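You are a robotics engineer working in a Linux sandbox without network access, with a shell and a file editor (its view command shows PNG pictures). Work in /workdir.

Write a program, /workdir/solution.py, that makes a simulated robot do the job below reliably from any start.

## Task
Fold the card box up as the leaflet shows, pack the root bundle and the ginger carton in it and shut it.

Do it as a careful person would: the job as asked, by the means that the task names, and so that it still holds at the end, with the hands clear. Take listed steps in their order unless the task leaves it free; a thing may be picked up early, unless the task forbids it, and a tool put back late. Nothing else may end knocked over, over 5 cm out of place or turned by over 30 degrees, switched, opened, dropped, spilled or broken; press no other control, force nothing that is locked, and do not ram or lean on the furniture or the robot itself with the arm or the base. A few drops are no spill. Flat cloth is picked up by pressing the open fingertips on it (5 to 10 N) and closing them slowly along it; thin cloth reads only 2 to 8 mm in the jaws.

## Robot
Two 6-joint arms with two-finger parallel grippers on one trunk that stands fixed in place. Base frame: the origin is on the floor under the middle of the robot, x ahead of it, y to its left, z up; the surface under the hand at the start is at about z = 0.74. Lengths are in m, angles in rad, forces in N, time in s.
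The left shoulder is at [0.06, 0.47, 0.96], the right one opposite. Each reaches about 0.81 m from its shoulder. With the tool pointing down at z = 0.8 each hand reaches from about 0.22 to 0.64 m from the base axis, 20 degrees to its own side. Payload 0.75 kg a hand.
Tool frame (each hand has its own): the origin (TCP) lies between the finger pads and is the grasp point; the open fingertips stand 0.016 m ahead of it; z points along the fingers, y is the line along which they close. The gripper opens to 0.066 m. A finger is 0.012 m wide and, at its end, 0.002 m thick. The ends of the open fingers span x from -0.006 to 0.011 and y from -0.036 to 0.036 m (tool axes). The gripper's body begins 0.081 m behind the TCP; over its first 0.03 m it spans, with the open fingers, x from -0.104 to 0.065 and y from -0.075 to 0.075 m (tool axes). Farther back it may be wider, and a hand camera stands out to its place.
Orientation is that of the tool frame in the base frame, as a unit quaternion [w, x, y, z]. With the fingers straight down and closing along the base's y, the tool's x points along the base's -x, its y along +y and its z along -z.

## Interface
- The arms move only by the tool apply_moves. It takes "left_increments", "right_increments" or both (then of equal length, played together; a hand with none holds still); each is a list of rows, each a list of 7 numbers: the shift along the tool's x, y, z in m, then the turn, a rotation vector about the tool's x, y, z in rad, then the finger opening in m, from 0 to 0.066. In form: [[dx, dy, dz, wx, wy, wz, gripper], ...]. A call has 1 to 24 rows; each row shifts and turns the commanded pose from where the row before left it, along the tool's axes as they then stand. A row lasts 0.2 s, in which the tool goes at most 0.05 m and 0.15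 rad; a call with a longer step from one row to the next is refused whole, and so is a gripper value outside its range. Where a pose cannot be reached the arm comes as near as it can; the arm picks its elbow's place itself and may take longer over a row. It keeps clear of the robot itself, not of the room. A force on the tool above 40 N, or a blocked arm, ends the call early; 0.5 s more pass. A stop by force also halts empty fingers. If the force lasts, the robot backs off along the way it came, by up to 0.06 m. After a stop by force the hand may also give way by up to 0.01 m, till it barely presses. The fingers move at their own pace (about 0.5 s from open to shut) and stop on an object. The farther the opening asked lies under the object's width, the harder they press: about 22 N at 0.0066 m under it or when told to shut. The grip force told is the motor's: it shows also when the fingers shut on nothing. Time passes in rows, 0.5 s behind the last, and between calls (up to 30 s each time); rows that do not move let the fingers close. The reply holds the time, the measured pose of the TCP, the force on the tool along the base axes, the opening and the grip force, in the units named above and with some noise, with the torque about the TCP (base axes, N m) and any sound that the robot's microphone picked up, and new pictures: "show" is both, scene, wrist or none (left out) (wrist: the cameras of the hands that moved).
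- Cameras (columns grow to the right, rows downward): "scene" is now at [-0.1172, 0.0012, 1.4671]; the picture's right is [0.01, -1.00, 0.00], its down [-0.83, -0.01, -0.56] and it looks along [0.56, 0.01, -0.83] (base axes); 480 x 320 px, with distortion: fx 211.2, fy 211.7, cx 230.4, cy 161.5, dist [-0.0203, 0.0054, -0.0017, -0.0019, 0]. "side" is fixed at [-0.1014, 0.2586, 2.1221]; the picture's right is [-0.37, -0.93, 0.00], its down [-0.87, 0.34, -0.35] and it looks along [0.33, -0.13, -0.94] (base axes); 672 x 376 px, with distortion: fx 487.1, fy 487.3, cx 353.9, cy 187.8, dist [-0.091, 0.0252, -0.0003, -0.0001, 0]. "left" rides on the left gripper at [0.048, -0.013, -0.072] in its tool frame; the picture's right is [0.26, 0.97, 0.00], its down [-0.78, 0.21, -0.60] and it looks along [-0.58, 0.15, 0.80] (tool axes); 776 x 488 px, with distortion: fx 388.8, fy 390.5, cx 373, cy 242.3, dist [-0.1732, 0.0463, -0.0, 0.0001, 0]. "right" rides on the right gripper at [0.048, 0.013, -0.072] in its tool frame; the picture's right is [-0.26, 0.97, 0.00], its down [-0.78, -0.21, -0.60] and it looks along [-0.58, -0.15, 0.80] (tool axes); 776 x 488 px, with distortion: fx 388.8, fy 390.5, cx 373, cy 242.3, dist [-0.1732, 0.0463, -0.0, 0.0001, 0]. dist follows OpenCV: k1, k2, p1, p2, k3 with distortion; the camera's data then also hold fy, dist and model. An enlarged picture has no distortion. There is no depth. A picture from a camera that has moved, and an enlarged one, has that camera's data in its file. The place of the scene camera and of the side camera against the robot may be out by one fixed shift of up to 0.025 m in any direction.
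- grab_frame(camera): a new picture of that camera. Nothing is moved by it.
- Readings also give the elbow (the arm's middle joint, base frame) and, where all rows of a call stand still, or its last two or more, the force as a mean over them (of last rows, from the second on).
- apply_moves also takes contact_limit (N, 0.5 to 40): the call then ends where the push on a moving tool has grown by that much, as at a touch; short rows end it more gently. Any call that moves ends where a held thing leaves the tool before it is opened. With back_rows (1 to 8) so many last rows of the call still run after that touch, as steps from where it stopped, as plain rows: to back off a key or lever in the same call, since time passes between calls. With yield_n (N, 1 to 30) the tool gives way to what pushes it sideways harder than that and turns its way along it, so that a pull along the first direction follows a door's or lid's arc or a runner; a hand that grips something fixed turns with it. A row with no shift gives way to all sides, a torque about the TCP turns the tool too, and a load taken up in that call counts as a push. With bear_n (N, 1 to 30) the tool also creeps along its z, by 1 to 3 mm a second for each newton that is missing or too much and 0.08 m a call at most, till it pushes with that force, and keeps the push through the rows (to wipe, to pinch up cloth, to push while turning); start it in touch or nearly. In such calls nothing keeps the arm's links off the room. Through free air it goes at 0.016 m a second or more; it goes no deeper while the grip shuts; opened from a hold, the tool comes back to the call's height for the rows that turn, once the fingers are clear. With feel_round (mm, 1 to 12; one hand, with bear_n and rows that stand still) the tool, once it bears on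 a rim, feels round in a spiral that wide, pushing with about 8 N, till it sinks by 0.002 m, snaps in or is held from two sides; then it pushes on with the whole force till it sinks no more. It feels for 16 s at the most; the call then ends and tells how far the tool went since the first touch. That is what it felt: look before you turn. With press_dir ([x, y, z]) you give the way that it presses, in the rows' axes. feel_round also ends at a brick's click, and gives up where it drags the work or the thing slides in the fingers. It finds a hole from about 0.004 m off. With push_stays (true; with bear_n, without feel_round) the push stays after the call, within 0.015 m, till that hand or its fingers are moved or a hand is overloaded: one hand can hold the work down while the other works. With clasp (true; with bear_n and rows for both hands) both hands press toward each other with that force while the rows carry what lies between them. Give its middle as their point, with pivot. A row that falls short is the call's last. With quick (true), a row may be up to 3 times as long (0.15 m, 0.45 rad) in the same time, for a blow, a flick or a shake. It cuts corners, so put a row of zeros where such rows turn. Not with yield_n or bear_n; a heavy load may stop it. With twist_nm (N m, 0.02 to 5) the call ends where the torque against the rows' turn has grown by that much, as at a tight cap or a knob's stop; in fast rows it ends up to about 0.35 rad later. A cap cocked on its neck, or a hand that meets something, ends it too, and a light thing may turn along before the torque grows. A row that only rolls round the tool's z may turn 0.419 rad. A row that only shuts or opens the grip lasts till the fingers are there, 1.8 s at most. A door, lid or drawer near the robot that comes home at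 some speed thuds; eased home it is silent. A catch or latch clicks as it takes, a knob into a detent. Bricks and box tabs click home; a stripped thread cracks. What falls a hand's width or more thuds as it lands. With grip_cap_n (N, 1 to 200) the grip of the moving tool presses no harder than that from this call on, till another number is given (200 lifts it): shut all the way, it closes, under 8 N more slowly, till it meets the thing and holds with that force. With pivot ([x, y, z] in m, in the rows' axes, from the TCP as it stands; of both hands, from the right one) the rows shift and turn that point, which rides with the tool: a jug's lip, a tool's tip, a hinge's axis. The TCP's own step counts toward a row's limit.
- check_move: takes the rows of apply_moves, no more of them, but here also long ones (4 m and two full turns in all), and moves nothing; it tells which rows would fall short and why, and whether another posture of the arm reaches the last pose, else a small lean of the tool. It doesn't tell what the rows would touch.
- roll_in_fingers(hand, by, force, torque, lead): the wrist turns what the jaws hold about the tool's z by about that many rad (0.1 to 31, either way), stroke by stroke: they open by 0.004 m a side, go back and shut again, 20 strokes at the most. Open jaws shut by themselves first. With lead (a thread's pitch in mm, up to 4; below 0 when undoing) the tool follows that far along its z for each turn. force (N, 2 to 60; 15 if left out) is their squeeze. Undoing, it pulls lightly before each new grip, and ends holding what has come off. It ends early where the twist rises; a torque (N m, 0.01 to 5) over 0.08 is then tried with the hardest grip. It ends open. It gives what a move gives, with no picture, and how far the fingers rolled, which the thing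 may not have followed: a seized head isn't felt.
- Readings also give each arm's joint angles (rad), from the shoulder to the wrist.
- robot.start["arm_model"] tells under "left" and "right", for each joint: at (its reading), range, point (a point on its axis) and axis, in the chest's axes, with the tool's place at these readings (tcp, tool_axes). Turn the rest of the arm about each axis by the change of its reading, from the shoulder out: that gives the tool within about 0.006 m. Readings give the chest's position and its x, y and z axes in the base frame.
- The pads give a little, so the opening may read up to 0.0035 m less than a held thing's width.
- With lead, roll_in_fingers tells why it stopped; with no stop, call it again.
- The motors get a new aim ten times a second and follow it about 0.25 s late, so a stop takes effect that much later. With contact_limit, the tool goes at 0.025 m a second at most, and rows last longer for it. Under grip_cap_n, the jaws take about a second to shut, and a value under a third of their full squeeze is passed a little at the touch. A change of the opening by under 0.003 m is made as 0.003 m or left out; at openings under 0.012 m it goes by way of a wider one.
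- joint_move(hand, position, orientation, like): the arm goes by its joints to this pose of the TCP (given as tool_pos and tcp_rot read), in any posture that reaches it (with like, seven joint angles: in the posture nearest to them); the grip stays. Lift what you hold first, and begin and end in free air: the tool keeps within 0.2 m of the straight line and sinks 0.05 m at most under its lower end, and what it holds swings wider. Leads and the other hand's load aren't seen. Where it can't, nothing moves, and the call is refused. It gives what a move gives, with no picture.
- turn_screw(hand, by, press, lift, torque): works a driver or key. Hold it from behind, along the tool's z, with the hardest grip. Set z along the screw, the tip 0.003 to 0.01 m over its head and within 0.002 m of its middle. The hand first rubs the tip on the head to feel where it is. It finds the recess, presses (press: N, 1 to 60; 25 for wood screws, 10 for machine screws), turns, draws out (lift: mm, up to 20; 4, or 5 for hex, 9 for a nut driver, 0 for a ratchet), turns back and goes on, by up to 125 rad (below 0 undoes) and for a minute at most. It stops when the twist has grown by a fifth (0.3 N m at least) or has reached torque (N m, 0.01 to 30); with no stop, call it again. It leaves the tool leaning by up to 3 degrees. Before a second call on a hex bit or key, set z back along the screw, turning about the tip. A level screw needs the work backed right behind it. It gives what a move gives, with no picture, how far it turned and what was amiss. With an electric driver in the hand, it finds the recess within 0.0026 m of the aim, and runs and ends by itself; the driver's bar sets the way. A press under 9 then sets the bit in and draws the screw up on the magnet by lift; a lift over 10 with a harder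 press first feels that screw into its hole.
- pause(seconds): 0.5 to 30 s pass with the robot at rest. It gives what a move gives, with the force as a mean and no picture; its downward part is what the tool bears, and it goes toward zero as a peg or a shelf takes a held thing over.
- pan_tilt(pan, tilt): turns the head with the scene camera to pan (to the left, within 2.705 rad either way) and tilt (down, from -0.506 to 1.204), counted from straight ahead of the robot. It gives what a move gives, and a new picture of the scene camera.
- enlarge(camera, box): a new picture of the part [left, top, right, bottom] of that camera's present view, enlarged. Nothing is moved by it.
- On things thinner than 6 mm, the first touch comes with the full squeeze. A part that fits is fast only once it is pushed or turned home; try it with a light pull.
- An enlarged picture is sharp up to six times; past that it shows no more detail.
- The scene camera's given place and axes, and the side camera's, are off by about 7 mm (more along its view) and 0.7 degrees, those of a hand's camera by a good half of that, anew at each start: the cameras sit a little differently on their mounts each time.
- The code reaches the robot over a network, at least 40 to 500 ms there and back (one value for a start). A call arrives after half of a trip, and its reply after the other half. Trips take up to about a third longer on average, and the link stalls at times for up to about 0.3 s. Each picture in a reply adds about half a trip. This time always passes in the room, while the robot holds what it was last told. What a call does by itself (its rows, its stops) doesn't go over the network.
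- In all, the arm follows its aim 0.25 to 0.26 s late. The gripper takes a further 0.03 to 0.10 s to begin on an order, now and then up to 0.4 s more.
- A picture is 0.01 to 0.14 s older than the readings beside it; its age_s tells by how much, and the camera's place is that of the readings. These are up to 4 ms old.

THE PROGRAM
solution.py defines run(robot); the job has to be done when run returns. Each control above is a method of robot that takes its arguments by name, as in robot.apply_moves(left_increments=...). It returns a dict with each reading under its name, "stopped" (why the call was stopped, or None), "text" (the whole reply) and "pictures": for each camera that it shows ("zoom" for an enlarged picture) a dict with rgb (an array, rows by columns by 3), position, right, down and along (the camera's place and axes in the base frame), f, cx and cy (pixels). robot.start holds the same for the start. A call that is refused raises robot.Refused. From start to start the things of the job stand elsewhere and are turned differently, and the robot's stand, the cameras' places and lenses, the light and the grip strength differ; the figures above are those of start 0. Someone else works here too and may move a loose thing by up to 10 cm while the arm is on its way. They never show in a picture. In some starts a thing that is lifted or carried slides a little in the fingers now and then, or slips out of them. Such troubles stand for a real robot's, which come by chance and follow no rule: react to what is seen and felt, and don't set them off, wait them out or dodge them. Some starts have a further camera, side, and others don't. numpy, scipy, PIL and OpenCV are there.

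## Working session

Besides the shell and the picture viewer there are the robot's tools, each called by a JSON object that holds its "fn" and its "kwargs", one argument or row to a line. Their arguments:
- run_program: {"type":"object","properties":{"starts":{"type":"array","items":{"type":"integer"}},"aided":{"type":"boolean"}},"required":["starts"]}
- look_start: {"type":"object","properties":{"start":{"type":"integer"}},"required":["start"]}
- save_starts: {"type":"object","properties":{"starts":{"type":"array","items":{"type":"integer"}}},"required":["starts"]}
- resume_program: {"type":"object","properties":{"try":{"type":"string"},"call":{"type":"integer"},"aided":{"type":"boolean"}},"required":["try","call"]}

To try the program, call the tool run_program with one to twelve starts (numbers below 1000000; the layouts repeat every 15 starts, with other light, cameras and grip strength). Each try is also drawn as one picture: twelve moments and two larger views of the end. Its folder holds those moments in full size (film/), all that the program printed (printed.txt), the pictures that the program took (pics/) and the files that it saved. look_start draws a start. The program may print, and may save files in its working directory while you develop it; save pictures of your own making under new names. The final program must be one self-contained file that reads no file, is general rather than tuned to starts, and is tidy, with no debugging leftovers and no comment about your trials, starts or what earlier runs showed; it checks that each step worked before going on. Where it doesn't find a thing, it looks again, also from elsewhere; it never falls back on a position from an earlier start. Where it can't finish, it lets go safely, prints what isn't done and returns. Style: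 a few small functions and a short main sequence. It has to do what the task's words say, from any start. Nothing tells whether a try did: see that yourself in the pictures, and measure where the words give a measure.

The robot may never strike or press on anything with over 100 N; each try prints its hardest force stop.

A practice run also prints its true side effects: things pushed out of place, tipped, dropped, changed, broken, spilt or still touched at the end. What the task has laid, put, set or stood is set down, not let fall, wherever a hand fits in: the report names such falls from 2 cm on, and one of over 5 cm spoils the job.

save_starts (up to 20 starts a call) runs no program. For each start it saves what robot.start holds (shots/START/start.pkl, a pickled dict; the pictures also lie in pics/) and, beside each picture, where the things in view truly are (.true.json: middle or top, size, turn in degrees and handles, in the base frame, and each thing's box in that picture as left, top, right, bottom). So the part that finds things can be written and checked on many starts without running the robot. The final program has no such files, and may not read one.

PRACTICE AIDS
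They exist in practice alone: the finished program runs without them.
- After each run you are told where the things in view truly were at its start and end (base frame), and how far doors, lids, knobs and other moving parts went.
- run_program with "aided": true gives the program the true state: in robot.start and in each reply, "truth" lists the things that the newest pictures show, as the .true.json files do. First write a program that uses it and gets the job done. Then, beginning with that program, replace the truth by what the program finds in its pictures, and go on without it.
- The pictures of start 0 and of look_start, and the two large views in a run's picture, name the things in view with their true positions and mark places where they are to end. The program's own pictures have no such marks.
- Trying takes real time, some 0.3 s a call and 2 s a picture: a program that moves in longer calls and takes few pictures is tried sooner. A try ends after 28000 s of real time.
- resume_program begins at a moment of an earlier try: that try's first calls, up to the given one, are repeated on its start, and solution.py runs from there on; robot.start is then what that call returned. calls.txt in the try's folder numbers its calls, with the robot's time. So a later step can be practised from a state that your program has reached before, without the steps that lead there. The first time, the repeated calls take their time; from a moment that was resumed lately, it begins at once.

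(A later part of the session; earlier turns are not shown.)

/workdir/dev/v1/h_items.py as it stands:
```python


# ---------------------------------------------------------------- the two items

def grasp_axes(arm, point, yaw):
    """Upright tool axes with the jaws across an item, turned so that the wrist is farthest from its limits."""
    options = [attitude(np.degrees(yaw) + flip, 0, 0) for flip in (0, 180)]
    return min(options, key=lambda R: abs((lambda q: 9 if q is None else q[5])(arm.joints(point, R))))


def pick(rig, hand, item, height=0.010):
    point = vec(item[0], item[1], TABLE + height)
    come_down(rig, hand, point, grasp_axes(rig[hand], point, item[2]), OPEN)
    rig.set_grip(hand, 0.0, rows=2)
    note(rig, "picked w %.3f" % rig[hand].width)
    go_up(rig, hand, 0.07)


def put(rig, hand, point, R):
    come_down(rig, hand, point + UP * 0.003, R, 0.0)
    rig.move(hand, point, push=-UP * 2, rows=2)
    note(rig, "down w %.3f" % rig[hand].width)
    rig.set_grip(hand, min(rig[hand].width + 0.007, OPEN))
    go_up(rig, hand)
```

```bash
cd /workdir; wc -l dev/*.py | tail -60; cat dev/e_see.py
```

```text
    32 dev/e1.py
    13 dev/e10.py
    30 dev/e11.py
    30 dev/e12.py
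    18 dev/e13.py
    11 dev/e14.py
    13 dev/e15.py
    21 dev/e16.py
    38 dev/e17.py
    35 dev/e18.py
    17 dev/e19.py
    18 dev/e2.py
    20 dev/e20.py
     9 dev/e21.py
    29 dev/e22.py
    31 dev/e23.py
    71 dev/e24.py
    19 dev/e25.py
    12 dev/e25d.py
     1 dev/e26.py
     4 dev/e27.py
    15 dev/e28.py
    33 dev/e3.py
     8 dev/e4.py
    34 dev/e5.py
    17 dev/e6.py
    22 dev/e7.py
    15 dev/e8.py
     8 dev/e9.py
   279 dev/e_see.py
     6 dev/ends.py
    97 dev/f_place.py
     7 dev/final.py
   138 dev/g_fold.py
    36 dev/geom.py
   159 dev/h_front.py
   166 dev/h_items.py
    66 dev/h_lid.py
   210 dev/h_steps.py
    35 dev/kfit.py
     9 dev/lib.py
    98 dev/lib0.py
    41 dev/lk.py
    13 dev/mont.py
    13 dev/off.py
    36 dev/opt.py
    21 dev/pnp.py
    23 dev/rect.py
     2 dev/sub.py
     9 dev/t1.py
    12 dev/t2.py
    36 dev/t3.py
    12 dev/t4.py
    18 dev/t5.py
    17 dev/t6.py
    16 dev/t7.py
    17 dev/t8.py
    13 dev/t9.py
    60 dev/vis0.py
  3183 total


# ---------------------------------------------------------------- finding the box and the items

ITEM = np.array([(x, y, z) for x in (-0.055, 0.055) for y in (-0.025, 0.025) for z in (0.0, 0.022)])
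LABEL = np.array([(x, y, 22) for x in range(-20, 21, 2) for y in range(-18, 19, 2)]) / 1000
AROUND_ITEM = np.array([(x, y, 11) for x in range(-66, 67, 2) for y in range(-36, 37, 2)]) / 1000
LOOSE_PANELS = ("back", "lid", "side+", "side-", "front", "wing+", "wing-")
MAP_MIDDLE = vec(140, 200)
PANEL_MAP = np.zeros((530, 281), np.uint8)      # the flat blank's panels by number, a pixel to a millimetre
for number, (*_, outline) in enumerate(PANELS.values()):
    cv2.fillPoly(PANEL_MAP, [np.int32((outline + MAP_MIDDLE) * 8)], number + 1, shift=3)
RIMS = [edge_points([np.array(outline) / 1000], 0.005) for *_, outline in PANELS.values()]
RIM, RIM_NORMAL = (np.concatenate(part) for part in zip(*RIMS))
RIM_PANEL = np.concatenate([[number] * len(points) for number, (points, _) in enumerate(RIMS)])


def search(view, colours, solids, yaws, around):
    """Try a thing at every place on the table and at these turns; solids(pose) gives its convex parts' corners.
    Returns for each place how well it matches the picture, and the poses."""
    z, cell = TABLE + CARD, 0.004
    half = int(max(np.linalg.norm(s[:, :2], axis=1).max() for s in solids(np.zeros(3))) / cell) + 25
    xs, ys = (np.arange(low - half * cell, high + half * cell, cell) for low, high in ((0.12, 0.72), (-0.66, 0.66)))
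    grid = np.stack(np.broadcast_arrays(xs[:, None], ys[None], z), -1)
    top = np.float32(sample(colours, view.project(grid)) * ((xs > 0.08) & (xs < 0.85))[:, None])
    scores = []
    for yaw in yaws:
        shape = np.zeros((2 * half + 1,) * 2, np.uint8)
        for solid in solids(vec(*around[:2], yaw)):
            rays = solid - view.position
            shadow = view.position + rays * (z - view.position[2]) / rays[:, 2:]
            corners = ((shadow[:, :2] - around[:2]) / cell + half)[:, ::-1]
            cv2.fillConvexPoly(shape, cv2.convexHull(np.int32(np.round(corners * 8))), 1, shift=3)
        template = 2.0 * shape - cv2.dilate(shape, np.ones((9, 9))) - 0.7 * cv2.erode(shape, np.ones((9, 9)))
        template = cv2.GaussianBlur(np.float32(template / np.abs(template).sum()), (0, 0), 1)
        scores.append(cv2.matchTemplate(top, template, cv2.TM_CCORR))
    places = grid[half:-half, half:-half, :2]
    return np.max(scores, 0).ravel(), np.dstack([places, yaws[np.argmax(scores, 0)]]).reshape(-1, 3)


def search_box(view, box, swing):
    """The box's rough pose, wherever it is, turned by up to so many degrees."""
    scores, poses = search(view, view.card_or_table(), lambda pose: Box(pose, box.angles).solids(),
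                           box.pose[2] + np.radians(np.arange(-swing, swing, 3)), box.pose)
    return Box(poses[scores.argmax()], box.angles), scores.max()


def centred(view, colours, pose):
    """An item's pose, made exact by the middle and the long axis of its patch in the picture."""
    for _ in range(3):
        points = placed(pose, AROUND_ITEM)
        patch = points[sample(colours, view.project(points)) > 0, :2]
        x, y = np.linalg.eigh(np.cov(patch.T))[1][:, 1]
        pose = vec(*patch.mean(0), np.arctan2(y, x))
    return pose


def search_items(view, box, around):
    """Poses of the items that lie on the table beside the box, the best match first."""
    colours, labels = view.things_and_labels()
    for solid in box.solids():
        cv2.fillConvexPoly(colours, cv2.convexHull(np.int32(view.project(solid))), -0.2)
    scores, poses = search(view, colours, lambda pose: [placed(pose, ITEM)], np.radians(np.arange(0, 180, 4)), around)
    items = []
    while scores.max() > 0.45:
        pose = poses[scores.argmax()]
        scores[np.linalg.norm(poses[:, :2] - pose[:2], axis=1) < 0.06] = 0
        if sample(labels, view.project(placed(pose, LABEL))).mean() > 0.42:
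            items.append(centred(view, colours, pose))
    return items


def on_panels(box, numbers, points):
    """Points of the flat blank where their panels have taken them, and those panels' axes."""
    R, p = (np.array(part)[numbers] for part in zip(*map(box.frame, PANELS)))
    return np.einsum("nij,nj->ni", R, points) + p, R


def card_behind(view, box, points):
    """How far behind each point the camera's ray first meets the card."""
    distance = np.linalg.norm(points - view.position, axis=1)
    nearest = np.full(len(points), np.inf)
    for number, (R, p) in enumerate(map(box.frame, PANELS)):
        eye, rays = R.T @ (view.position - p), (points - view.position) @ R / distance[:, None]
        way = -eye[2] / (rays[:, 2] + 1e-9)
        x, y = np.int32(np.clip((eye + rays * way[:, None])[:, :2] * 1000 + MAP_MIDDLE + 0.5, 0, (280, 529))).T
        nearest = np.where((PANEL_MAP[y, x] == number + 1) & (way > 0), np.minimum(nearest, way), nearest)
    return nearest - distance


class Edges:
    """The edges of the box that a camera should see, against the table or against other card."""

    def __init__(self, view, box):
        points, R = on_panels(box, RIM_PANEL, RIM)
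        out, face = np.einsum("nij,nj->ni", R, RIM_NORMAL), R[:, :, 2]
        aside = unit(np.cross(np.cross(face, out), points - view.position))
        aside *= np.sign((aside * out).sum(1))[:, None]
        lift = np.sign((aside * face).sum(1))[:, None] * CARD / 2
        behind = np.minimum(*(card_behind(view, box, points + face * lift + aside * way) for way in (0.002, 0.005)))
        seen = (card_behind(view, box, points - out * 0.001) > -0.005) & (behind > 0.006)
        self.view, self.on_table = view, np.isinf(behind[seen])
        self.numbers, self.points = RIM_PANEL[seen], (RIM + UP * lift)[seen]
        self.pixels = self.draw(box)
        along = view.project((points + face * lift + np.cross(face, out) * 0.001)[seen]) - self.pixels
        self.millimetre = view.project((points + face * lift + aside * 0.001)[seen]) - self.pixels
        self.outward = unit(np.c_[along[:, 1], -along[:, 0]] + 1e-9)
        self.outward *= np.sign((self.outward * self.millimetre).sum(1))[:, None]
        self.length = np.linalg.norm(along, axis=1) / view.scale

    def draw(self, box):
        return self.view.project(on_panels(box, self.numbers, self.points)[0])

    def beside(self, image, millimetres, pixels=None):
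        """An image's values so far inside and outside of each edge."""
        pixels = self.pixels if pixels is None else pixels
        return (sample(image, pixels + self.millimetre * way) for way in (-millimetres, millimetres))


def adjust(box, panels, misfit, spread):
    """The box with its pose and some angles changed a little, so as to make misfit(box) small."""
    start = np.r_[box.pose, [box.angles[panel] for panel in panels]]
    spread = spread * np.r_[0.01, 0.01, 0.05, [4] * len(panels)]

    def model(x):
        return Box(x[:3], {**box.angles, **dict(zip(panels, x[3:]))})

    fit = least_squares(lambda x: np.r_[misfit(model(x)), (x - start) / spread], start, x_scale=spread, max_nfev=12)
    return model(fit.x)


class Looks:
    """What one picture says about the box."""

    def __init__(self, view):
        self.view, self.colours, self.level = view, view.card_or_table(), view.card_level()
        self.shade = cv2.GaussianBlur(np.log(view.rgb[..., 0] + np.float32(20)), (0, 0), 0.7) * 150
        self.lines = cv2.GaussianBlur(np.hypot(*np.gradient(self.shade)), (0, 0), 0.8)

    def area(self, box):
        area = np.zeros(self.colours.shape, np.uint8)
        for solid in box.solids():
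            cv2.fillConvexPoly(area, cv2.convexHull(np.int32(self.view.project(solid) * 8)), 1, shift=3)
        return np.float32(area)

    def evidence(self, box):
        """How much of the box's edges and of its area the picture bears out."""
        edges = Edges(self.view, box)
        inside, outside = edges.beside(self.colours, 2.5)
        sharp = np.minimum(sample(self.lines, edges.pixels - edges.millimetre) / 10, 1) - 0.3
        lines = np.where(edges.on_table, (inside - outside - np.abs(inside * outside)) / 2, sharp * (inside > 0))
        return lines @ edges.length + (self.colours * self.area(box)).sum() / self.view.scale ** 2 / 40

    def agreement(self, box):
        """The share of the box's outline that is in view, and the share of that which lies where it should."""
        edges = Edges(self.view, box)
        (inside, outside), broad = edges.beside(self.colours, 3), next(edges.beside(self.area(box), 3)) > 0.9
        outline = edges.on_table & broad
        known = outline & (np.abs(inside) > 0.5) & (np.abs(outside) > 0.5)
        return known.sum() / max(outline.sum(), 1), np.sum(known & (inside - outside > 1.5)) / max(known.sum(), 1)

    def shift(self, box, panels):
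        """Move the whole box onto the card in the picture."""
        for width in (9, 4):
            edges = Edges(self.view, box)
            blurred, drawn, known = (cv2.GaussianBlur(image, (0, 0), 0.7 * width * self.view.scale)
                                     for image in (self.colours, 2 * self.area(box) - 1, np.abs(self.colours)))
            expected, weight = (np.array([*edges.beside(image, width / 2)]) for image in (drawn, known))
            seen, weight = blurred / np.maximum(known, 0.2), weight.min(0) ** 3 * edges.on_table
            box = adjust(box, panels, spread=2, misfit=lambda box: np.ravel(
                ([*edges.beside(seen, width / 2, edges.draw(box))] - expected) * weight))
        return box

    def settle(self, box, panels):
        """Fit the pose and some angles to the nearest edges."""
        for reach in (4, 2.5):
            edges = Edges(self.view, box)
            inside, outside = edges.beside(self.colours, 4)
            found, good = nearest_edges(self.level, edges.pixels, edges.outward, reach)
            good &= edges.on_table & (inside > 0.5) & (outside < -0.5)
            contrast = np.sign(np.subtract(*edges.beside(self.shade, 1.5)))
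            for sign in (1, -1):
                inner, clear = nearest_edges(self.shade * sign, edges.pixels, edges.outward, reach / 2)
                clear &= ~edges.on_table & (contrast == sign) & (inside > 0.5) & (outside > 0.5)
                found[clear], good = inner[clear], good | clear
            weight = good * np.where(edges.on_table, 1, 0.4)
            box = adjust(box, panels, spread=1, misfit=lambda box: weight * np.arctan(
                ((edges.draw(box) - found) * edges.outward).sum(1) * 3 / reach))
        return box

    def scan(self, box, panel):
        """The box with one crease at whatever angle the picture bears out best."""
        likely = box.angles[panel]
        return max((box.bent({panel: angle}) for angle in likely + np.arange(-96, 97, 4) if -25 < angle < 112),
                   key=lambda box: self.evidence(box) - min(0.2 * abs(box.angles[panel] - likely), 5))

    def fit(self, box, hoped):
        """Fit the box's pose and its loose creases, whether or not a fold has come out as hoped."""
        guesses = []
        for guess in [box.bent(hoped)] + [box] * bool(hoped):
            guess = self.shift(guess, guess.loose())
            guess = self.settle(guess, guess.loose())
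            for panel in hoped:
                guess = self.scan(guess, panel)
                guess = self.settle(guess, guess.loose())
            guesses.append((self.evidence(guess) - 3 * len(guesses), guess))
        return max(guesses, key=lambda guess: guess[0])[1]


def zoom_on(rig, points, margin=0.035):
    """An enlarged picture of the head camera that holds these points."""
    pixels = rig.scene.project(np.concatenate([points + vec(x, y, 0) * margin for x in (-1, 1) for y in (-1, 1)]))
    size = vec(*rig.scene.rgb.shape[1::-1])
    half = size / 2 * np.clip((np.ptp(pixels, axis=0) / size).max(), 1 / 6, 1)
    middle = np.clip((pixels.min(0) + pixels.max(0)) / 2, half, size - half)
    picture = rig.call("enlarge", camera="scene", box=np.r_[middle - half, middle + half].tolist())["pictures"]["zoom"]
    return View(picture, rig.scene.position, rig.scene.axes)


def overviews(rig):
    """Pictures of the table: from the head, and then from each hand, first of the middle and then of its own side."""
    yield View(rig.call("grab_frame", camera="scene")["pictures"]["scene"], rig.scene.position, rig.scene.axes)
    for aside in (0.05, 0.35):
        for hand in HANDS:
            target = vec(0.4, aside * SIDE[hand], TABLE)
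            rig.travel(hand, *look_pose(rig[hand], target, -70 * SIDE[hand], 0, 0, 0.42), OPEN)
            view = hand_view(rig, hand)[0]
            park(rig, [hand])
            yield view


def look(rig, box, hoped=None):
    """Fit the box to a close picture; returns it where the picture bears it out."""
    hoped = hoped or {}
    looks = Looks(zoom_on(rig, np.concatenate(box.solids() + box.bent(hoped).solids())))
    found = looks.fit(box, hoped)
    seen, right = looks.agreement(found)
    return found if seen > 0.12 and right > 0.7 else None


def survey(rig, box, hoped=None):
    """With the hands away, find where the box is and how its creases came out."""
    park(rig)
    hoped = hoped or {}
    found, views = look(rig, box, hoped), overviews(rig)
    while not found:
        view = next(views, None)
        if view is None:
            raise Failed("the box is not to be seen as it should be")
        matches = [search_box(view, guess, 60) for guess in (box, box.bent(hoped))]
        rough = Box(max(matches, key=lambda match: match[1])[0].pose, box.angles)
        found = look(rig, rough, hoped) or look(rig, rough, {**{p: box.angles[p] for p in LOOSE_PANELS}, **hoped})
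    box.pose, box.angles = found.pose, found.angles


def find_blank(rig, box):
    """Search the table for the flat blank, and find how the head camera stands to it."""
    rig.scene = given = View(rig.call("grab_frame", camera="scene")["pictures"]["scene"])
    for view in overviews(rig):
        box.pose = search_box(view, Box(vec(0.38, 0, 0)), 180)[0].pose
        close = zoom_on(rig, np.concatenate(box.solids()), 0.05)
        close = locate_camera(close, box.pose, np.ones(close.rgb.shape[:2], np.float32), search=0.03)[0]
        seen, right = Looks(close).agreement(box)
        note(rig, "blank %s %.2f %.2f" % (box.pose, seen, right))
        if seen > 0.3 and right > 0.6:
            rig.scene = View(given.picture, close.position, close.axes)
            return
    raise Failed("the flat box is not to be seen")


def near(pose, goal, distance, degrees):
    return np.linalg.norm((pose - goal)[:2]) < distance and abs(wrap(pose[2] - goal[2])) < np.radians(degrees)


def confirm(rig, box):
    """Make sure that nobody has moved the box."""
    found = look(rig, box)
    if not found or not near(found.pose, box.pose, 0.006, 3):
        raise Failed("the box is no longer where it was")
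```

```bash
cd /workdir; cat dev/h_lid.py dev/h_steps.py
```

```text
# ---------------------------------------------------------------- the lid

def raise_back(rig, hand, box):
    """With the lower finger behind the lid, stand the back wall up and begin the lid's own crease."""
    def pose(t, force):
        back, lid = (np.interp(t, range(4), values) for values in ([3, 45, 89, 90], [0, 8, 10, 36]))
        bent = box.bent({"back": back, "lid": lid})
        R = facing(box, 180, np.interp(t, [0, 2], [55, 52]), 90 * SIDE[hand])
        return low_finger(bent.at(0, 254, -1.5, "lid"), R), R, OPEN, bent.frame("lid")[0][:, 2] * force

    for first in range(3):
        rig.follow({hand: [pose(t, 1.5) for t in first + np.linspace(0, 1, 9)[1:]]})
        note(rig, "back", hand, box)
    wait(rig, 15)
    rig.follow({hand: [pose(t, 0) for t in np.linspace(3, 1, 13)[1:]]})
    rig.move(hand, rig[hand].aim[0] + box.frame("base")[0][:, 1] * 0.04)


def tuck_wings(rig, box):
    """The flat backs of the closed fingers press both wings in by their free edges, and take the lid along."""
    def pose(hand, back, lid, pressed, away):
        s = "+" if hand == "left" else "-"
        wing = box.angles["wing" + s] + pressed * (96 - box.angles["wing" + s])
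        R, out = facing(box, 180, 61), box.frame("base")[0][:, 0] * SIGN[s]
        R = turn(np.cross(out, R[:, 2]) * np.radians(28)) @ R
        edge = box.bent({"back": back, "lid": lid, "wing" + s: wing}).at(SIGN[s] * 112.3, 234, -1.5, "wing" + s)
        return edge + out * away + R[:, 2] * 0.011 + R[:, 1] * np.sign(R[:, 1] @ out) * 0.0075, R, 0.0, np.zeros(3)

    back, lid = box.angles["back"], box.angles["lid"]
    stages = [(back, lid, 0, 0.03), (back, lid, 0, 0.002), (back + 3, lid + 2, 1, 0), (75, max(lid, 28), 1, 0),
              (88, max(lid, 36), 1, 0), (90, 48, 1, 0), (90, 60, 1, 0)]
    for hand in HANDS:
        tip, R = pose(hand, *stages[0])[:2]
        rig.set_grip(hand, 0.0)
        rig.jump(hand, tip + vec(0.04, 0.1 * SIDE[hand], 0.04), R, near=vec(0, 0, 0, 1, -1, 0))
    confirm(rig, box)
    rig.follow({hand: rig[hand].line(pose(hand, *stages[0])[0], step=0.03) for hand in HANDS})
    for a, b in zip(stages, stages[1:]):
        rig.follow({hand: [pose(hand, *stage) for stage in np.linspace(a, b, 9)[1:]] for hand in HANDS})
        for hand in HANDS: note(rig, "tuck", hand, box)
    rig.follow({hand: rig[hand].line(rig[hand].aim[0] + vec(0, 0.06 * SIDE[hand], 0.03), rows=5) for hand in HANDS})


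def press_lid(rig, box):
    """Push the lid down. Where its flap stalls on the front wall, draw the lid back a little to let it in."""
    hand, R, back = "right", facing(box, -120, 25), box.frame("base")[0][:, 1]

    def pose(angle, force=0, drawn=0):
        point = box.bent({"lid": angle}).at(0, 240, -1.5, "lid")
        return point + UP * low_corner(R) + back * drawn, R, 0.0, -UP * force

    come_down(rig, hand, pose(box.angles["lid"] - 4)[0], R, 0.0, box)
    rig.follow({hand: [pose(angle) for angle in np.linspace(min(box.angles["lid"], 78), 80, 10)]})
    note(rig, "lid", hand, box)
    if rig[hand].pose()[0][2] > pose(77)[0][2]:
        rig.follow({hand: [pose(77, 0, drawn) for drawn in np.linspace(0, 0.014, 8)] + [pose(82, 0, 0.012)] * 3})
        note(rig, "drawn", hand, box)
        if rig[hand].pose()[0][2] > pose(78)[0][2]:
            raise Failed("the lid's flap does not go in")
    rig.follow({hand: [pose(angle) for angle in np.linspace(82, 91, 6)] + [pose(91, 2)] * 2})
    note(rig, "lid", hand, box)
    wait(rig, 10)
    if rig[hand].pose()[0][2] > pose(88)[0][2]:
        raise Failed("the lid does not go right down")


# ---------------------------------------------------------------- the leaflet's steps

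FOR_FRONT, FOR_WINGS = vec(0.36, 0.06, np.pi), vec(0.485, 0.0, np.pi / 2)
FOR_FLAP, FOR_BACK = vec(0.35, 0.17, np.pi), vec(0.36, 0.09, np.pi)
PACKING, SHUTTING = vec(0.36, 0.0, np.pi / 2), vec(0.43, 0.0, np.pi / 2)


def keep_at(rig, box, goal, hand, side, along, tilt):
    """Where the box is not at its place, bring it there by a side wall."""
    if not near(box.pose, goal, 0.02, 6):
        watch(box, "side" + side)
        Hold(rig, hand, box, side, along, facing(box, 180, tilt)).bring(goal).let_go()
        survey(rig, box)


def keep_lid_away(rig, box):
    """Bring the box back to where its sides and ears are folded, should it have left that place."""
    s = max("+-", key=lambda s: box.angles["side" + s])
    if box.angles["side" + s] > 60:
        keep_at(rig, box, LID_AWAY, HAND_AT[s], s, 0, 8)
    elif not near(box.pose, LID_AWAY, 0.02, 6):
        place_blank(rig, box)


def side_up(rig, box, s):
    """Nip a side wall off the table, then fold it from underneath while the other hand holds the floor."""
    hand, side = HAND_AT[s], "side" + s
    keep_lid_away(rig, box)
    if box.angles[side] < 20:
        nip_up(rig, hand, box, side, SIGN[s] * 0.045, 0.048, across(box, hand, 0, 90))
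        survey(rig, box)
    watch(box, side)
    press_on(rig, other(hand), box.at(-SIGN[s] * 5, 0, 1.5), across(box, other(hand), 27, 90), box)
    scoop = Scoop(rig, hand, box, side, 0.048, -90 * SIDE[hand])
    scoop.into_gap()
    scoop.fold(143, 28)
    box.angles.update({"front ear" + s: -6, "back ear" + s: -6})


def ear_in(rig, box, end, s):
    """Fold one ear in while the other hand holds the far end of the box."""
    hand, k = HAND_AT[s], SIGN[s]
    keep_lid_away(rig, box)
    watch(box, end + " ear" + s, "side" + s)
    if end == "back":
        press_on(rig, other(hand), box.at(-k * 15, -68, 1.5), facing(box, -k * 110, 19, k * 120), box)
        fold_ear(rig, hand, box, "back ear" + s, 154, 18)
    else:
        press_on(rig, other(hand), box.at(-k * 40, 118, 1.5), facing(box, -k * 90, 27, k * 90), box)
        fold_ear(rig, hand, box, "front ear" + s, 152, 3)


def front_up(rig, box):
    """Tip the box so that a finger gets under the front wall, and crease the wall and its top."""
    watch(box, "side+")
    hold = Hold(rig, "right", box, "+", 0, facing(box, 180, 13)).bring(FOR_FRONT)
    R = facing(box, 0, 48, 90)
    if box.angles["front"] < 15:
        hold.carry(pitch=-6.5)
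        come_down(rig, "left", low_finger(box.at(0, -192, -1.5), R, 0.032) + UP * 0.002, R, 0.032)
        rig.move("left", low_finger(box.at(0, -168, -1.5), R, 0.032) + UP * 0.001)
    else:
        come_down(rig, "left", box.at(0, -195, 18), R, 0.0)
    hold.let_go()
    watch(box, "inner", "front")
    press_on(rig, "right", box.at(3, 18, 1.5), facing(box, 155, 23, -30))
    raise_front(rig, "left", box)


def front_over(rig, box):
    keep_at(rig, box, FOR_FRONT, "right", "+", 0, 13)
    watch(box, "inner", "front", "top")
    press_on(rig, "right", box.at(3, 18, 1.5), facing(box, 155, 23, -30), box)
    roll_over(rig, "left", box)


def tabs_home(rig, box):
    """Press on the top of the front wall till both tabs have clicked."""
    for x in (0, 40, -40):
        if rig.clicks < 2:
            press_on(rig, "left", box.at(x, -73, 49.5), facing(box, 0, 20, 90), box, force=10)
            wait(rig, 1)
            go_up(rig, "left")


def wing_up(rig, box, s):
    """Tip the box so that a finger gets under a wing of the lid, and fold that wing."""
    holder, k = HAND_AT[s], SIGN[s]
    watch(box, "side" + "+-"[s == "+"], "wing" + s)
    hold = Hold(rig, holder, box, "+-"[s == "+"], 30, facing(box, 180, 12)).bring(FOR_WINGS)
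    hold.carry(pitch=6.5)
    scoop = Scoop(rig, other(holder), box, "wing" + s, 0.0403, 90 * k)
    scoop.under_lifted()
    hold.let_go()
    press_on(rig, holder, box.at(0, 205, 1.5), facing(box, -90 * k, 27, 90 * SIDE[holder]))
    scoop.fold(112, 2)


def flap_up(rig, box):
    """Tip the box so that a finger gets under the lid's flap, and fold it."""
    watch(box, "side+", "flap")
    hold = Hold(rig, "left", box, "+", 30, facing(box, 180, 12)).bring(FOR_FLAP)
    hold.carry(pitch=6.5)
    scoop = Scoop(rig, "right", box, "flap", 0.0397, 180)
    scoop.under_lifted()
    hold.let_go()
    press_on(rig, "left", box.at(0, 160, 1.5), facing(box, 0, 20, 120))
    scoop.fold(162, 22)


def back_up(rig, box):
    """Tip the box so that a finger gets under the lid, and raise the back wall by it."""
    watch(box, "side+")
    hold = Hold(rig, "left", box, "+", 28, facing(box, 180, 8)).bring(FOR_BACK)
    hold.carry(pitch=6.5)
    Scoop(rig, "right", box, "flap", 0.0, 180).under_lifted()
    hold.let_go()
    press_on(rig, "left", box.at(76.6, -30, 48), facing(box, 0, 38, 90))
    raise_back(rig, "right", box)


def wings_in(rig, box):
    keep_at(rig, box, SHUTTING, "left", "+", -10, 0)
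    watch(None)
    tuck_wings(rig, box)


def fold(rig, box, hoped, slack, action, *arguments):
    """Do a step, and do it again, till the camera shows its creases within so many degrees of the angles hoped for."""
    for _ in range(5):
        attempt(rig, action, box, *arguments)
        survey(rig, box, hoped)
        short = [crease for crease in hoped if box.angles[crease] < hoped[crease] - slack]
        if not short:
            return
        print("The %s stands at only %.0f degrees." % (short[0], box.angles[short[0]]))
    raise Failed("the %s does not stay folded" % short[0])


def sides_up(rig, box):
    for s in "+-":
        fold(rig, box, {"side" + s: 86}, 7, side_up, s)


def ears_in(rig, box):
    for end, hoped, slack in (("back", 90, 8), ("front", 86, 14)):
        for s in "+-":
            fold(rig, box, {end + " ear" + s: hoped}, slack, ear_in, end, s)


def front_wall(rig, box):
    """Raise the front wall and roll it over the ears till both of its tabs have clicked."""
    fold(rig, box, {"front": 43, "top": 48}, 18, front_up)
    rig.clicks = 0
    for _ in range(5):
        attempt(rig, front_over if box.angles["front"] < 80 else tabs_home, box)
        if rig.clicks >= 2:
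            box.angles.update(LOCKED)
        survey(rig, box, {"front": 90} if rig.clicks >= 2 else {"front": 90, "top": 82, "inner": 98})
        if box.angles["front"] < 80:
            rig.clicks = 0
        if rig.clicks >= 2:
            break
    if box.angles["front"] < 80:
        raise Failed("the front wall does not lock")
    box.angles.update(LOCKED)


def wings_and_flap(rig, box):
    for s in "-+":
        fold(rig, box, {"wing" + s: 55}, 15, wing_up, s)
    fold(rig, box, {"flap": 103}, 12, flap_up)


def back_wall(rig, box):
    fold(rig, box, {"back": 46, "lid": 18}, 11, back_up)


def shut(rig, box):
    """Tuck the lid's wings in between the side walls, then press it down till it stays shut."""
    survey(rig, box)
    fold(rig, box, {"back": 90, "lid": 61, "wing+": 88, "wing-": 88}, 14, wings_in)
    for _ in range(4):
        felt_shut = attempt(rig, press_lid, box)
        survey(rig, box, {"lid": 91})
        if felt_shut and box.angles["lid"] > 80:
            return
    raise Failed("the lid does not stay shut")


STEPS = [("find the box", calibrate), ("put the two items aside", clear_table), ("lay the flat box ready", place_blank),
         ("fold the sides up", sides_up), ("fold the ears in", ears_in), ("roll the front wall over", front_wall),
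         ("fold the lid's wings and flap", wings_and_flap), ("fold the back wall up", back_wall),
         ("pack the root bundle and the ginger carton", pack), ("shut the lid", shut)]


def run(robot):
    rig, box = Rig(robot), Box(np.zeros(3))
    for number, (_, step) in enumerate(STEPS):
        try:
            park(rig)
            step(rig, box)
        except (Failed, ValueError, cv2.error) as trouble:
            withdraw(rig)
            attempt(rig, go_aside, HANDS)
            print("Stopped: %s. Not done: %s." % (trouble, "; ".join(name for name, _ in STEPS[number:])))
            return
    print("The box is folded, packed and shut.")
```

```bash
cd /workdir; cat dev/g_fold.py dev/h_items.py
```

```text
# ---------------------------------------------------------------- folding moves

HAND_AT = {"+": "right", "-": "left"}
SIGN = {"+": 1, "-": -1}
TIP_BEYOND = 0.0018         # from the point that the arm aims to the very end of a finger


def other(hand):
    return HANDS[1 - HANDS.index(hand)]


def across(box, hand, tilt, roll=0):
    """Tool axes of a hand that points across the box from its own side; with roll 90 its camera faces the lid."""
    return attitude(np.degrees(box.pose[2]) + 90 - 90 * SIDE[hand], tilt, roll * SIDE[hand])


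def fan(out, up, angle):
    """Along a panel that is folded by an angle, and the normal of its inner face."""
    c, s = np.cos(np.radians(angle)), np.sin(np.radians(angle))
    return c * out + s * up, c * up - s * out


def by_finger(end, R, way, opening):
    """The aim that puts the end of one finger at a point; that finger lies this way from the other."""
    return end - R[:, 2] * TIP_BEYOND - R[:, 1] * np.sign(R[:, 1] @ way) * opening / 2


def press_on(rig, hand, point, R, box=None, force=12):
    """Hold the card down with the closed fingertips."""
    point = point + UP * low_corner(R)
    come_down(rig, hand, point + UP * 0.005, R, 0.0, box)
    rig.move(hand, point, push=-UP * force, rows=3)


def pinch(rig, hand):
    """Shut the fingers on a single card."""
    rig.set_grip(hand, 0.0, rows=3)
    if not 0.0006 < rig[hand].width < 0.006:
        raise Failed("the %s hand has not got hold of the card" % hand)


def nip_up(rig, hand, box, panel, along, width, R):
    """Open a gap under a flat flap: one finger stands on its neighbour, the other nips its edge and lifts it."""
    point, out, up, axis = box.crease(panel)
    point = point + axis * along
    inner = point + out * (width - 0.0625) + up * CARD / 2

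    def pose(angle, opening=None):
        reach = point + fan(out, up, angle)[0] * width - fan(out, up, angle)[1] * CARD / 2 - inner
        tilt = turn(axis * np.arctan2(reach @ up, reach @ out))
        return inner + tilt @ (out * (opening or np.linalg.norm(reach)) / 2 + up * low_corner(R)), tilt @ R

    tip, tilted = pose(0.4, OPEN)
    come_down(rig, hand, tip + up * 0.006, tilted, OPEN, box)
    rig.move(hand, tip, push=-up * 12, rows=4)
    rig.follow({hand: [(*pose(0.4), 0.046, -up * 12)] * 4}, grip_cap_n=10)
    note(rig, "nipped", hand, box)
    angle = 0
    for goal, seconds in (12, 12), (18, 8), (26, 0):
        rig.follow({hand: [(*pose(a), 0.046, -up * 12) for a in np.arange(angle + 2, goal + 1, 2)]})
        note(rig, "raised", hand, box)
        if rig[hand].width < 0.055:
            break
        angle = goal
        if seconds:
            wait(rig, seconds)
    rig.follow({hand: [(*pose(angle, OPEN), OPEN, -up * 3)] * 3}, grip_cap_n=200)
    rig.move(hand, rig[hand].aim[0] + up * 0.02 + out * 0.005, R)
    note(rig, "free")


class Scoop:
    """A hand that folds a flap from underneath, with its lower finger."""

    def __init__(self, rig, hand, box, panel, width, heading):
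        self.rig, self.hand, self.box, self.width, self.heading = rig, hand, box, width, heading
        self.crease = box.crease(panel)

    def pose(self, angle, radius, force=0):
        point, out, up, _ = self.crease
        radial, normal = fan(out, up, angle)
        R = facing(self.box, self.heading, np.interp(angle, [30, 120], [55, 48]), 90 * SIDE[self.hand])
        end = point + radial * radius - normal * (CARD / 2 + 0.002 * (angle > 130))
        return low_finger(end, R), R, OPEN, normal * force

    def into_gap(self):
        """Feel for the table, and slip into the small gap under a flap that has been nipped."""
        rig, hand, out = self.rig, self.hand, self.crease[1]
        tip, R = self.pose(0, self.width + 0.004)[:2]
        come_down(rig, hand, tip + UP * 0.005, R, OPEN)
        rig.move(hand, tip, push=-UP * 4, rows=4)
        note(rig, "touch", hand, self.box)
        tip[2] = rig[hand].pose()[0][2]
        rig.follow({hand: [(tip + UP * rise - out * way, R, OPEN, np.zeros(3)) for way, rise in
                           ((0, 0), (0.002, 0.0008), (0.004, 0.0014), (0.007, 0.002), (0.01, 0.003), (0.012, 0.005))]})
        note(rig, "under", hand, self.box)

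    def under_lifted(self):
        """Go under a flap that the other hand has lifted off the table."""
        tip, R = self.pose(0, self.width + 0.016)[:2]
        come_down(self.rig, self.hand, tip + UP * 0.003, R, OPEN)
        self.rig.move(self.hand, self.pose(0, self.width - 0.011)[0] + UP * 0.002, rows=3)
        note(self.rig, "under", self.hand, self.box)

    def fold(self, angle, seconds):
        """Fold the flap over, keep it there for a while and let it come back."""
        rig, hand, width = self.rig, self.hand, self.width
        rig.follow({hand: [self.pose(a, width - min(0.008 + a / 6000, 0.014), 2 + a / 40)
                           for a in np.linspace(12, angle, int(angle / 6))]})
        note(rig, "sweep", hand, self.box)
        wait(rig, seconds)
        rig.follow({hand: [self.pose(a, width - 0.012) for a in np.linspace(angle, 0.42 * angle, 9)[1:]]})
        rig.move(hand, rig[hand].aim[0] + self.crease[1] * 0.015)
        note(rig, "free")


def fold_ear(rig, hand, box, ear, angle, seconds):
    """Pinch an ear from above, turn it about its crease well past square, and bring it back."""
    s, end, axes = SIGN[ear[-1]], (1 if ear.startswith("back") else -1), box.frame("base")[0]
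    point, out, inward = box.at(s * 77.6, end * 73.2, 34), axes[:, 1] * end, axes[:, 0] * -s

    def pose(angle, opening=0.0):
        radial = fan(out, inward, angle)[0]
        R = attitude(np.degrees(np.arctan2(radial[1], radial[0])), 14, 0)
        return point + radial * 0.036, R, opening, np.zeros(3)

    start = box.angles[ear]
    come_down(rig, hand, *pose(start, 0.03)[:3])
    pinch(rig, hand)
    note(rig, "pinched", hand, box)
    rig.follow({hand: [pose(t) for t in np.arange(start + 7, angle + 1, 7)] + [pose(angle)]})
    note(rig, "ear", hand, box)
    wait(rig, seconds)
    rig.follow({hand: [pose(t) for t in np.linspace(angle, 90, 9)[1:]]})
    rig.set_grip(hand, 0.024)
    note(rig, "free")


# ---------------------------------------------------------------- the two items

ITEM_GRIP = 0.008           # height of the fingertips over an item's foot
PLACES_ASIDE = (0.34, 0.49), (0.27, 0.56), (0.4, 0.56)
PLACES_IN_BOX = {"left": 31, "right": -31}


def hand_for(item, others):
    """The hand on an item's side; near the middle, the one that the other item leaves free."""
    return "left" if item[1] > np.clip(sum(pose[1] for pose in others), -0.1, 0.1) else "right"


def grasp_axes(arm, point, yaw):
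    """Tool axes with the jaws across an item: as upright as the reach allows, and clear of the leaflet."""
    x, y, _ = point - shoulder(arm.hand)
    lean = turn(unit(vec(y, -x, 0)) * np.clip((np.hypot(x, y) - 0.55) * 6, 0, 0.7))

    def cost(R):
        q = arm.joints(point, R)
        return (99 if q is None else abs(q[5])) + 200 * intrusion(point, R)

    return min((lean @ attitude(np.degrees(yaw) + flip, 0, 0) for flip in (0, 180)), key=cost)


def find_items(rig, box, count):
    """Poses of so many items on the table."""
    park(rig)
    items = []
    for view in overviews(rig):
        for item in search_items(view, box, vec(0.4, 0)):
            if all(np.linalg.norm((item - known)[:2]) > 0.06 for known in items):
                items.append(item)
        if len(items) >= count:
            break
    return items[:count]


def take(rig, hand, box, item):
    """Look at an item from close by, and pick it up where it lies then."""
    point = vec(item[0], item[1], TABLE + ITEM_GRIP)
    x, y, _ = point - shoulder(hand)
    rig.travel(hand, *look_pose(rig[hand], point, np.degrees(np.arctan2(y, x)), 0, 0, 0.23), OPEN)
    seen = search_items(hand_view(rig, hand)[0], box, item)
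    seen = [pose for pose in seen if np.linalg.norm((pose - item)[:2]) < 0.03]
    note(rig, "item %s seen %s" % (item, seen))
    if not seen:
        raise Failed("the item is no longer where it was")
    point[:2] = seen[0][:2]
    come_down(rig, hand, point, grasp_axes(rig[hand], point, seen[0][2]), OPEN)
    rig.set_grip(hand, 0.0, rows=3)
    check_item(rig, hand)


def check_item(rig, hand):
    note(rig, "item w %.3f z %.3f" % (rig[hand].width, rig[hand].pose()[0][2] - TABLE))
    if not 0.04 < rig[hand].width < 0.056:
        raise Failed("the item is not in the %s hand" % hand)


def off_centre(rig, hand):
    """How far the held item's middle lies from the fingers, going by where its far end shows against the table."""
    view, (tip, R), ways = hand_view(rig, hand)[0], rig[hand].pose(), np.arange(0, 0.12, 0.001)
    top = tip + np.array([[(-x, y, ITEM_GRIP - 0.02) for y in np.linspace(-0.014, 0.014, 5)] for x in ways]) @ R.T
    shown = sample(view.things_and_labels()[0], view.project(top)).mean(1)
    note(rig, "item off %.3f" % (ways[np.cumsum(shown + 0.2).argmax()] - 0.05))
    return abs(ways[np.cumsum(shown + 0.2).argmax()] - 0.05)


@contextlib.contextmanager
def holding(rig, hand, box, item):
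    """Pick an item up. In the end, and at any trouble, it is set down before the fingers open."""
    take(rig, hand, box, item)
    arm = rig[hand]
    try:
        yield arm.aim
    finally:
        if arm.width > 0.04:
            rig.move(hand, vec(*arm.aim[0][:2], TABLE + CARD + ITEM_GRIP), push=-UP * 2, step=0.012)
            note(rig, "item down", hand, box)
            rig.set_grip(hand, arm.width + 0.007)
        go_up(rig, hand)


def carry_item(rig, hand, *poses):
    """Take the held item through some poses, and see that it has come along."""
    path = []
    for tip, R in poses:
        path += rig[hand].line(tip, R, start=path[-1] if path else None)
        path += path[-1:]
    rig.follow({hand: path})
    check_item(rig, hand)


def out_of_the_way(item):
    return abs(item[1]) > 0.44 and item[0] > 0.26


def set_aside(rig, box, item, others):
    """Put an item where the folding has no need of the table."""
    hand = hand_for(item, others)
    lift = UP * (0.03 if any(pose[1] * SIDE[hand] > 0.1 for pose in others) else 0.013)
    with holding(rig, hand, box, item) as (tip, R):
        spots = [vec(x + 0.15 * np.hypot(*R[:2, 2]), y * SIDE[hand], tip[2]) for x, y in PLACES_ASIDE]
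        spot = max(spots, key=lambda spot: min([0.12] + [np.linalg.norm((spot - pose)[:2]) for pose in others]))
        swing = np.subtract(*(np.arctan2(*(p - shoulder(hand))[1::-1]) for p in (spot, tip)))
        carry_item(rig, hand, (tip + lift, R), (spot + lift, about(2, swing) @ R))


def clear_table(rig, box):
    """Move both items out to the sides."""
    for _ in range(7):
        items = sorted(find_items(rig, box, 2), key=lambda item: (out_of_the_way(item), -abs(item[1])))
        if len(items) < 2:
            raise Failed("only %d of the two items can be seen" % len(items))
        if out_of_the_way(items[0]):
            return
        attempt(rig, set_aside, box, items[0], items[1:])
    raise Failed("the items could not be put aside")


def put_in(rig, box, item, free):
    """Lay an item into a free half of the box."""
    hand, along = hand_for(item, []), facing(box, 180, 0)
    place = box.at(PLACES_IN_BOX[hand if hand in free else free[0]], 4, 1.5) + UP * ITEM_GRIP
    beside = box.at(150 * SIDE[hand], 0, 20)
    over = [(beside, along), (beside + UP * 0.05, along), (place + UP * 0.06, along)]
    with holding(rig, hand, box, item) as (tip, R):
        carry_item(rig, hand, (tip + UP * 0.013, R), over[0])
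        if off_centre(rig, hand) > 0.015:
            raise Failed("the item does not sit squarely in the fingers")
        carry_item(rig, hand, *over[1:], (place + UP * 0.026, along))
        if rig[hand].pose()[0][2] > place[2] + 0.038:
            carry_item(rig, hand, *over[::-1])
            raise Failed("the item does not go into the box")


def packed(rig, box):
    """The halves of the box in which a label is seen from above."""
    rig.travel("left", *look_pose(rig["left"], box.at(0, -15, 22), -90, 0, 0, 0.3), OPEN)
    view = hand_view(rig, "left")[0]
    park(rig)
    labels = view.things_and_labels()[1]
    shares = {half: sample(labels, view.project(placed(box.pose, LABEL + vec(x, 4, 3) / 1000))).mean()
              for half, x in PLACES_IN_BOX.items()}
    note(rig, "labels %s" % shares)
    return [half for half in shares if shares[half] > 0.3]


def pack(rig, box):
    """Put both items into the box."""
    free = list(HANDS)
    for _ in range(7):
        survey(rig, box)
        if not attempt(rig, keep_at, box, PACKING, "left", "+", -10, 0):
            continue
        items = find_items(rig, box, len(free))
        if not items:
            break
        attempt(rig, put_in, box, items[0], free)
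        park(rig)
        free = sorted(set(HANDS) - set(packed(rig, box)))
        if not free:
            return
    raise Failed("%d of the two items did not get into the box" % len(free))
```

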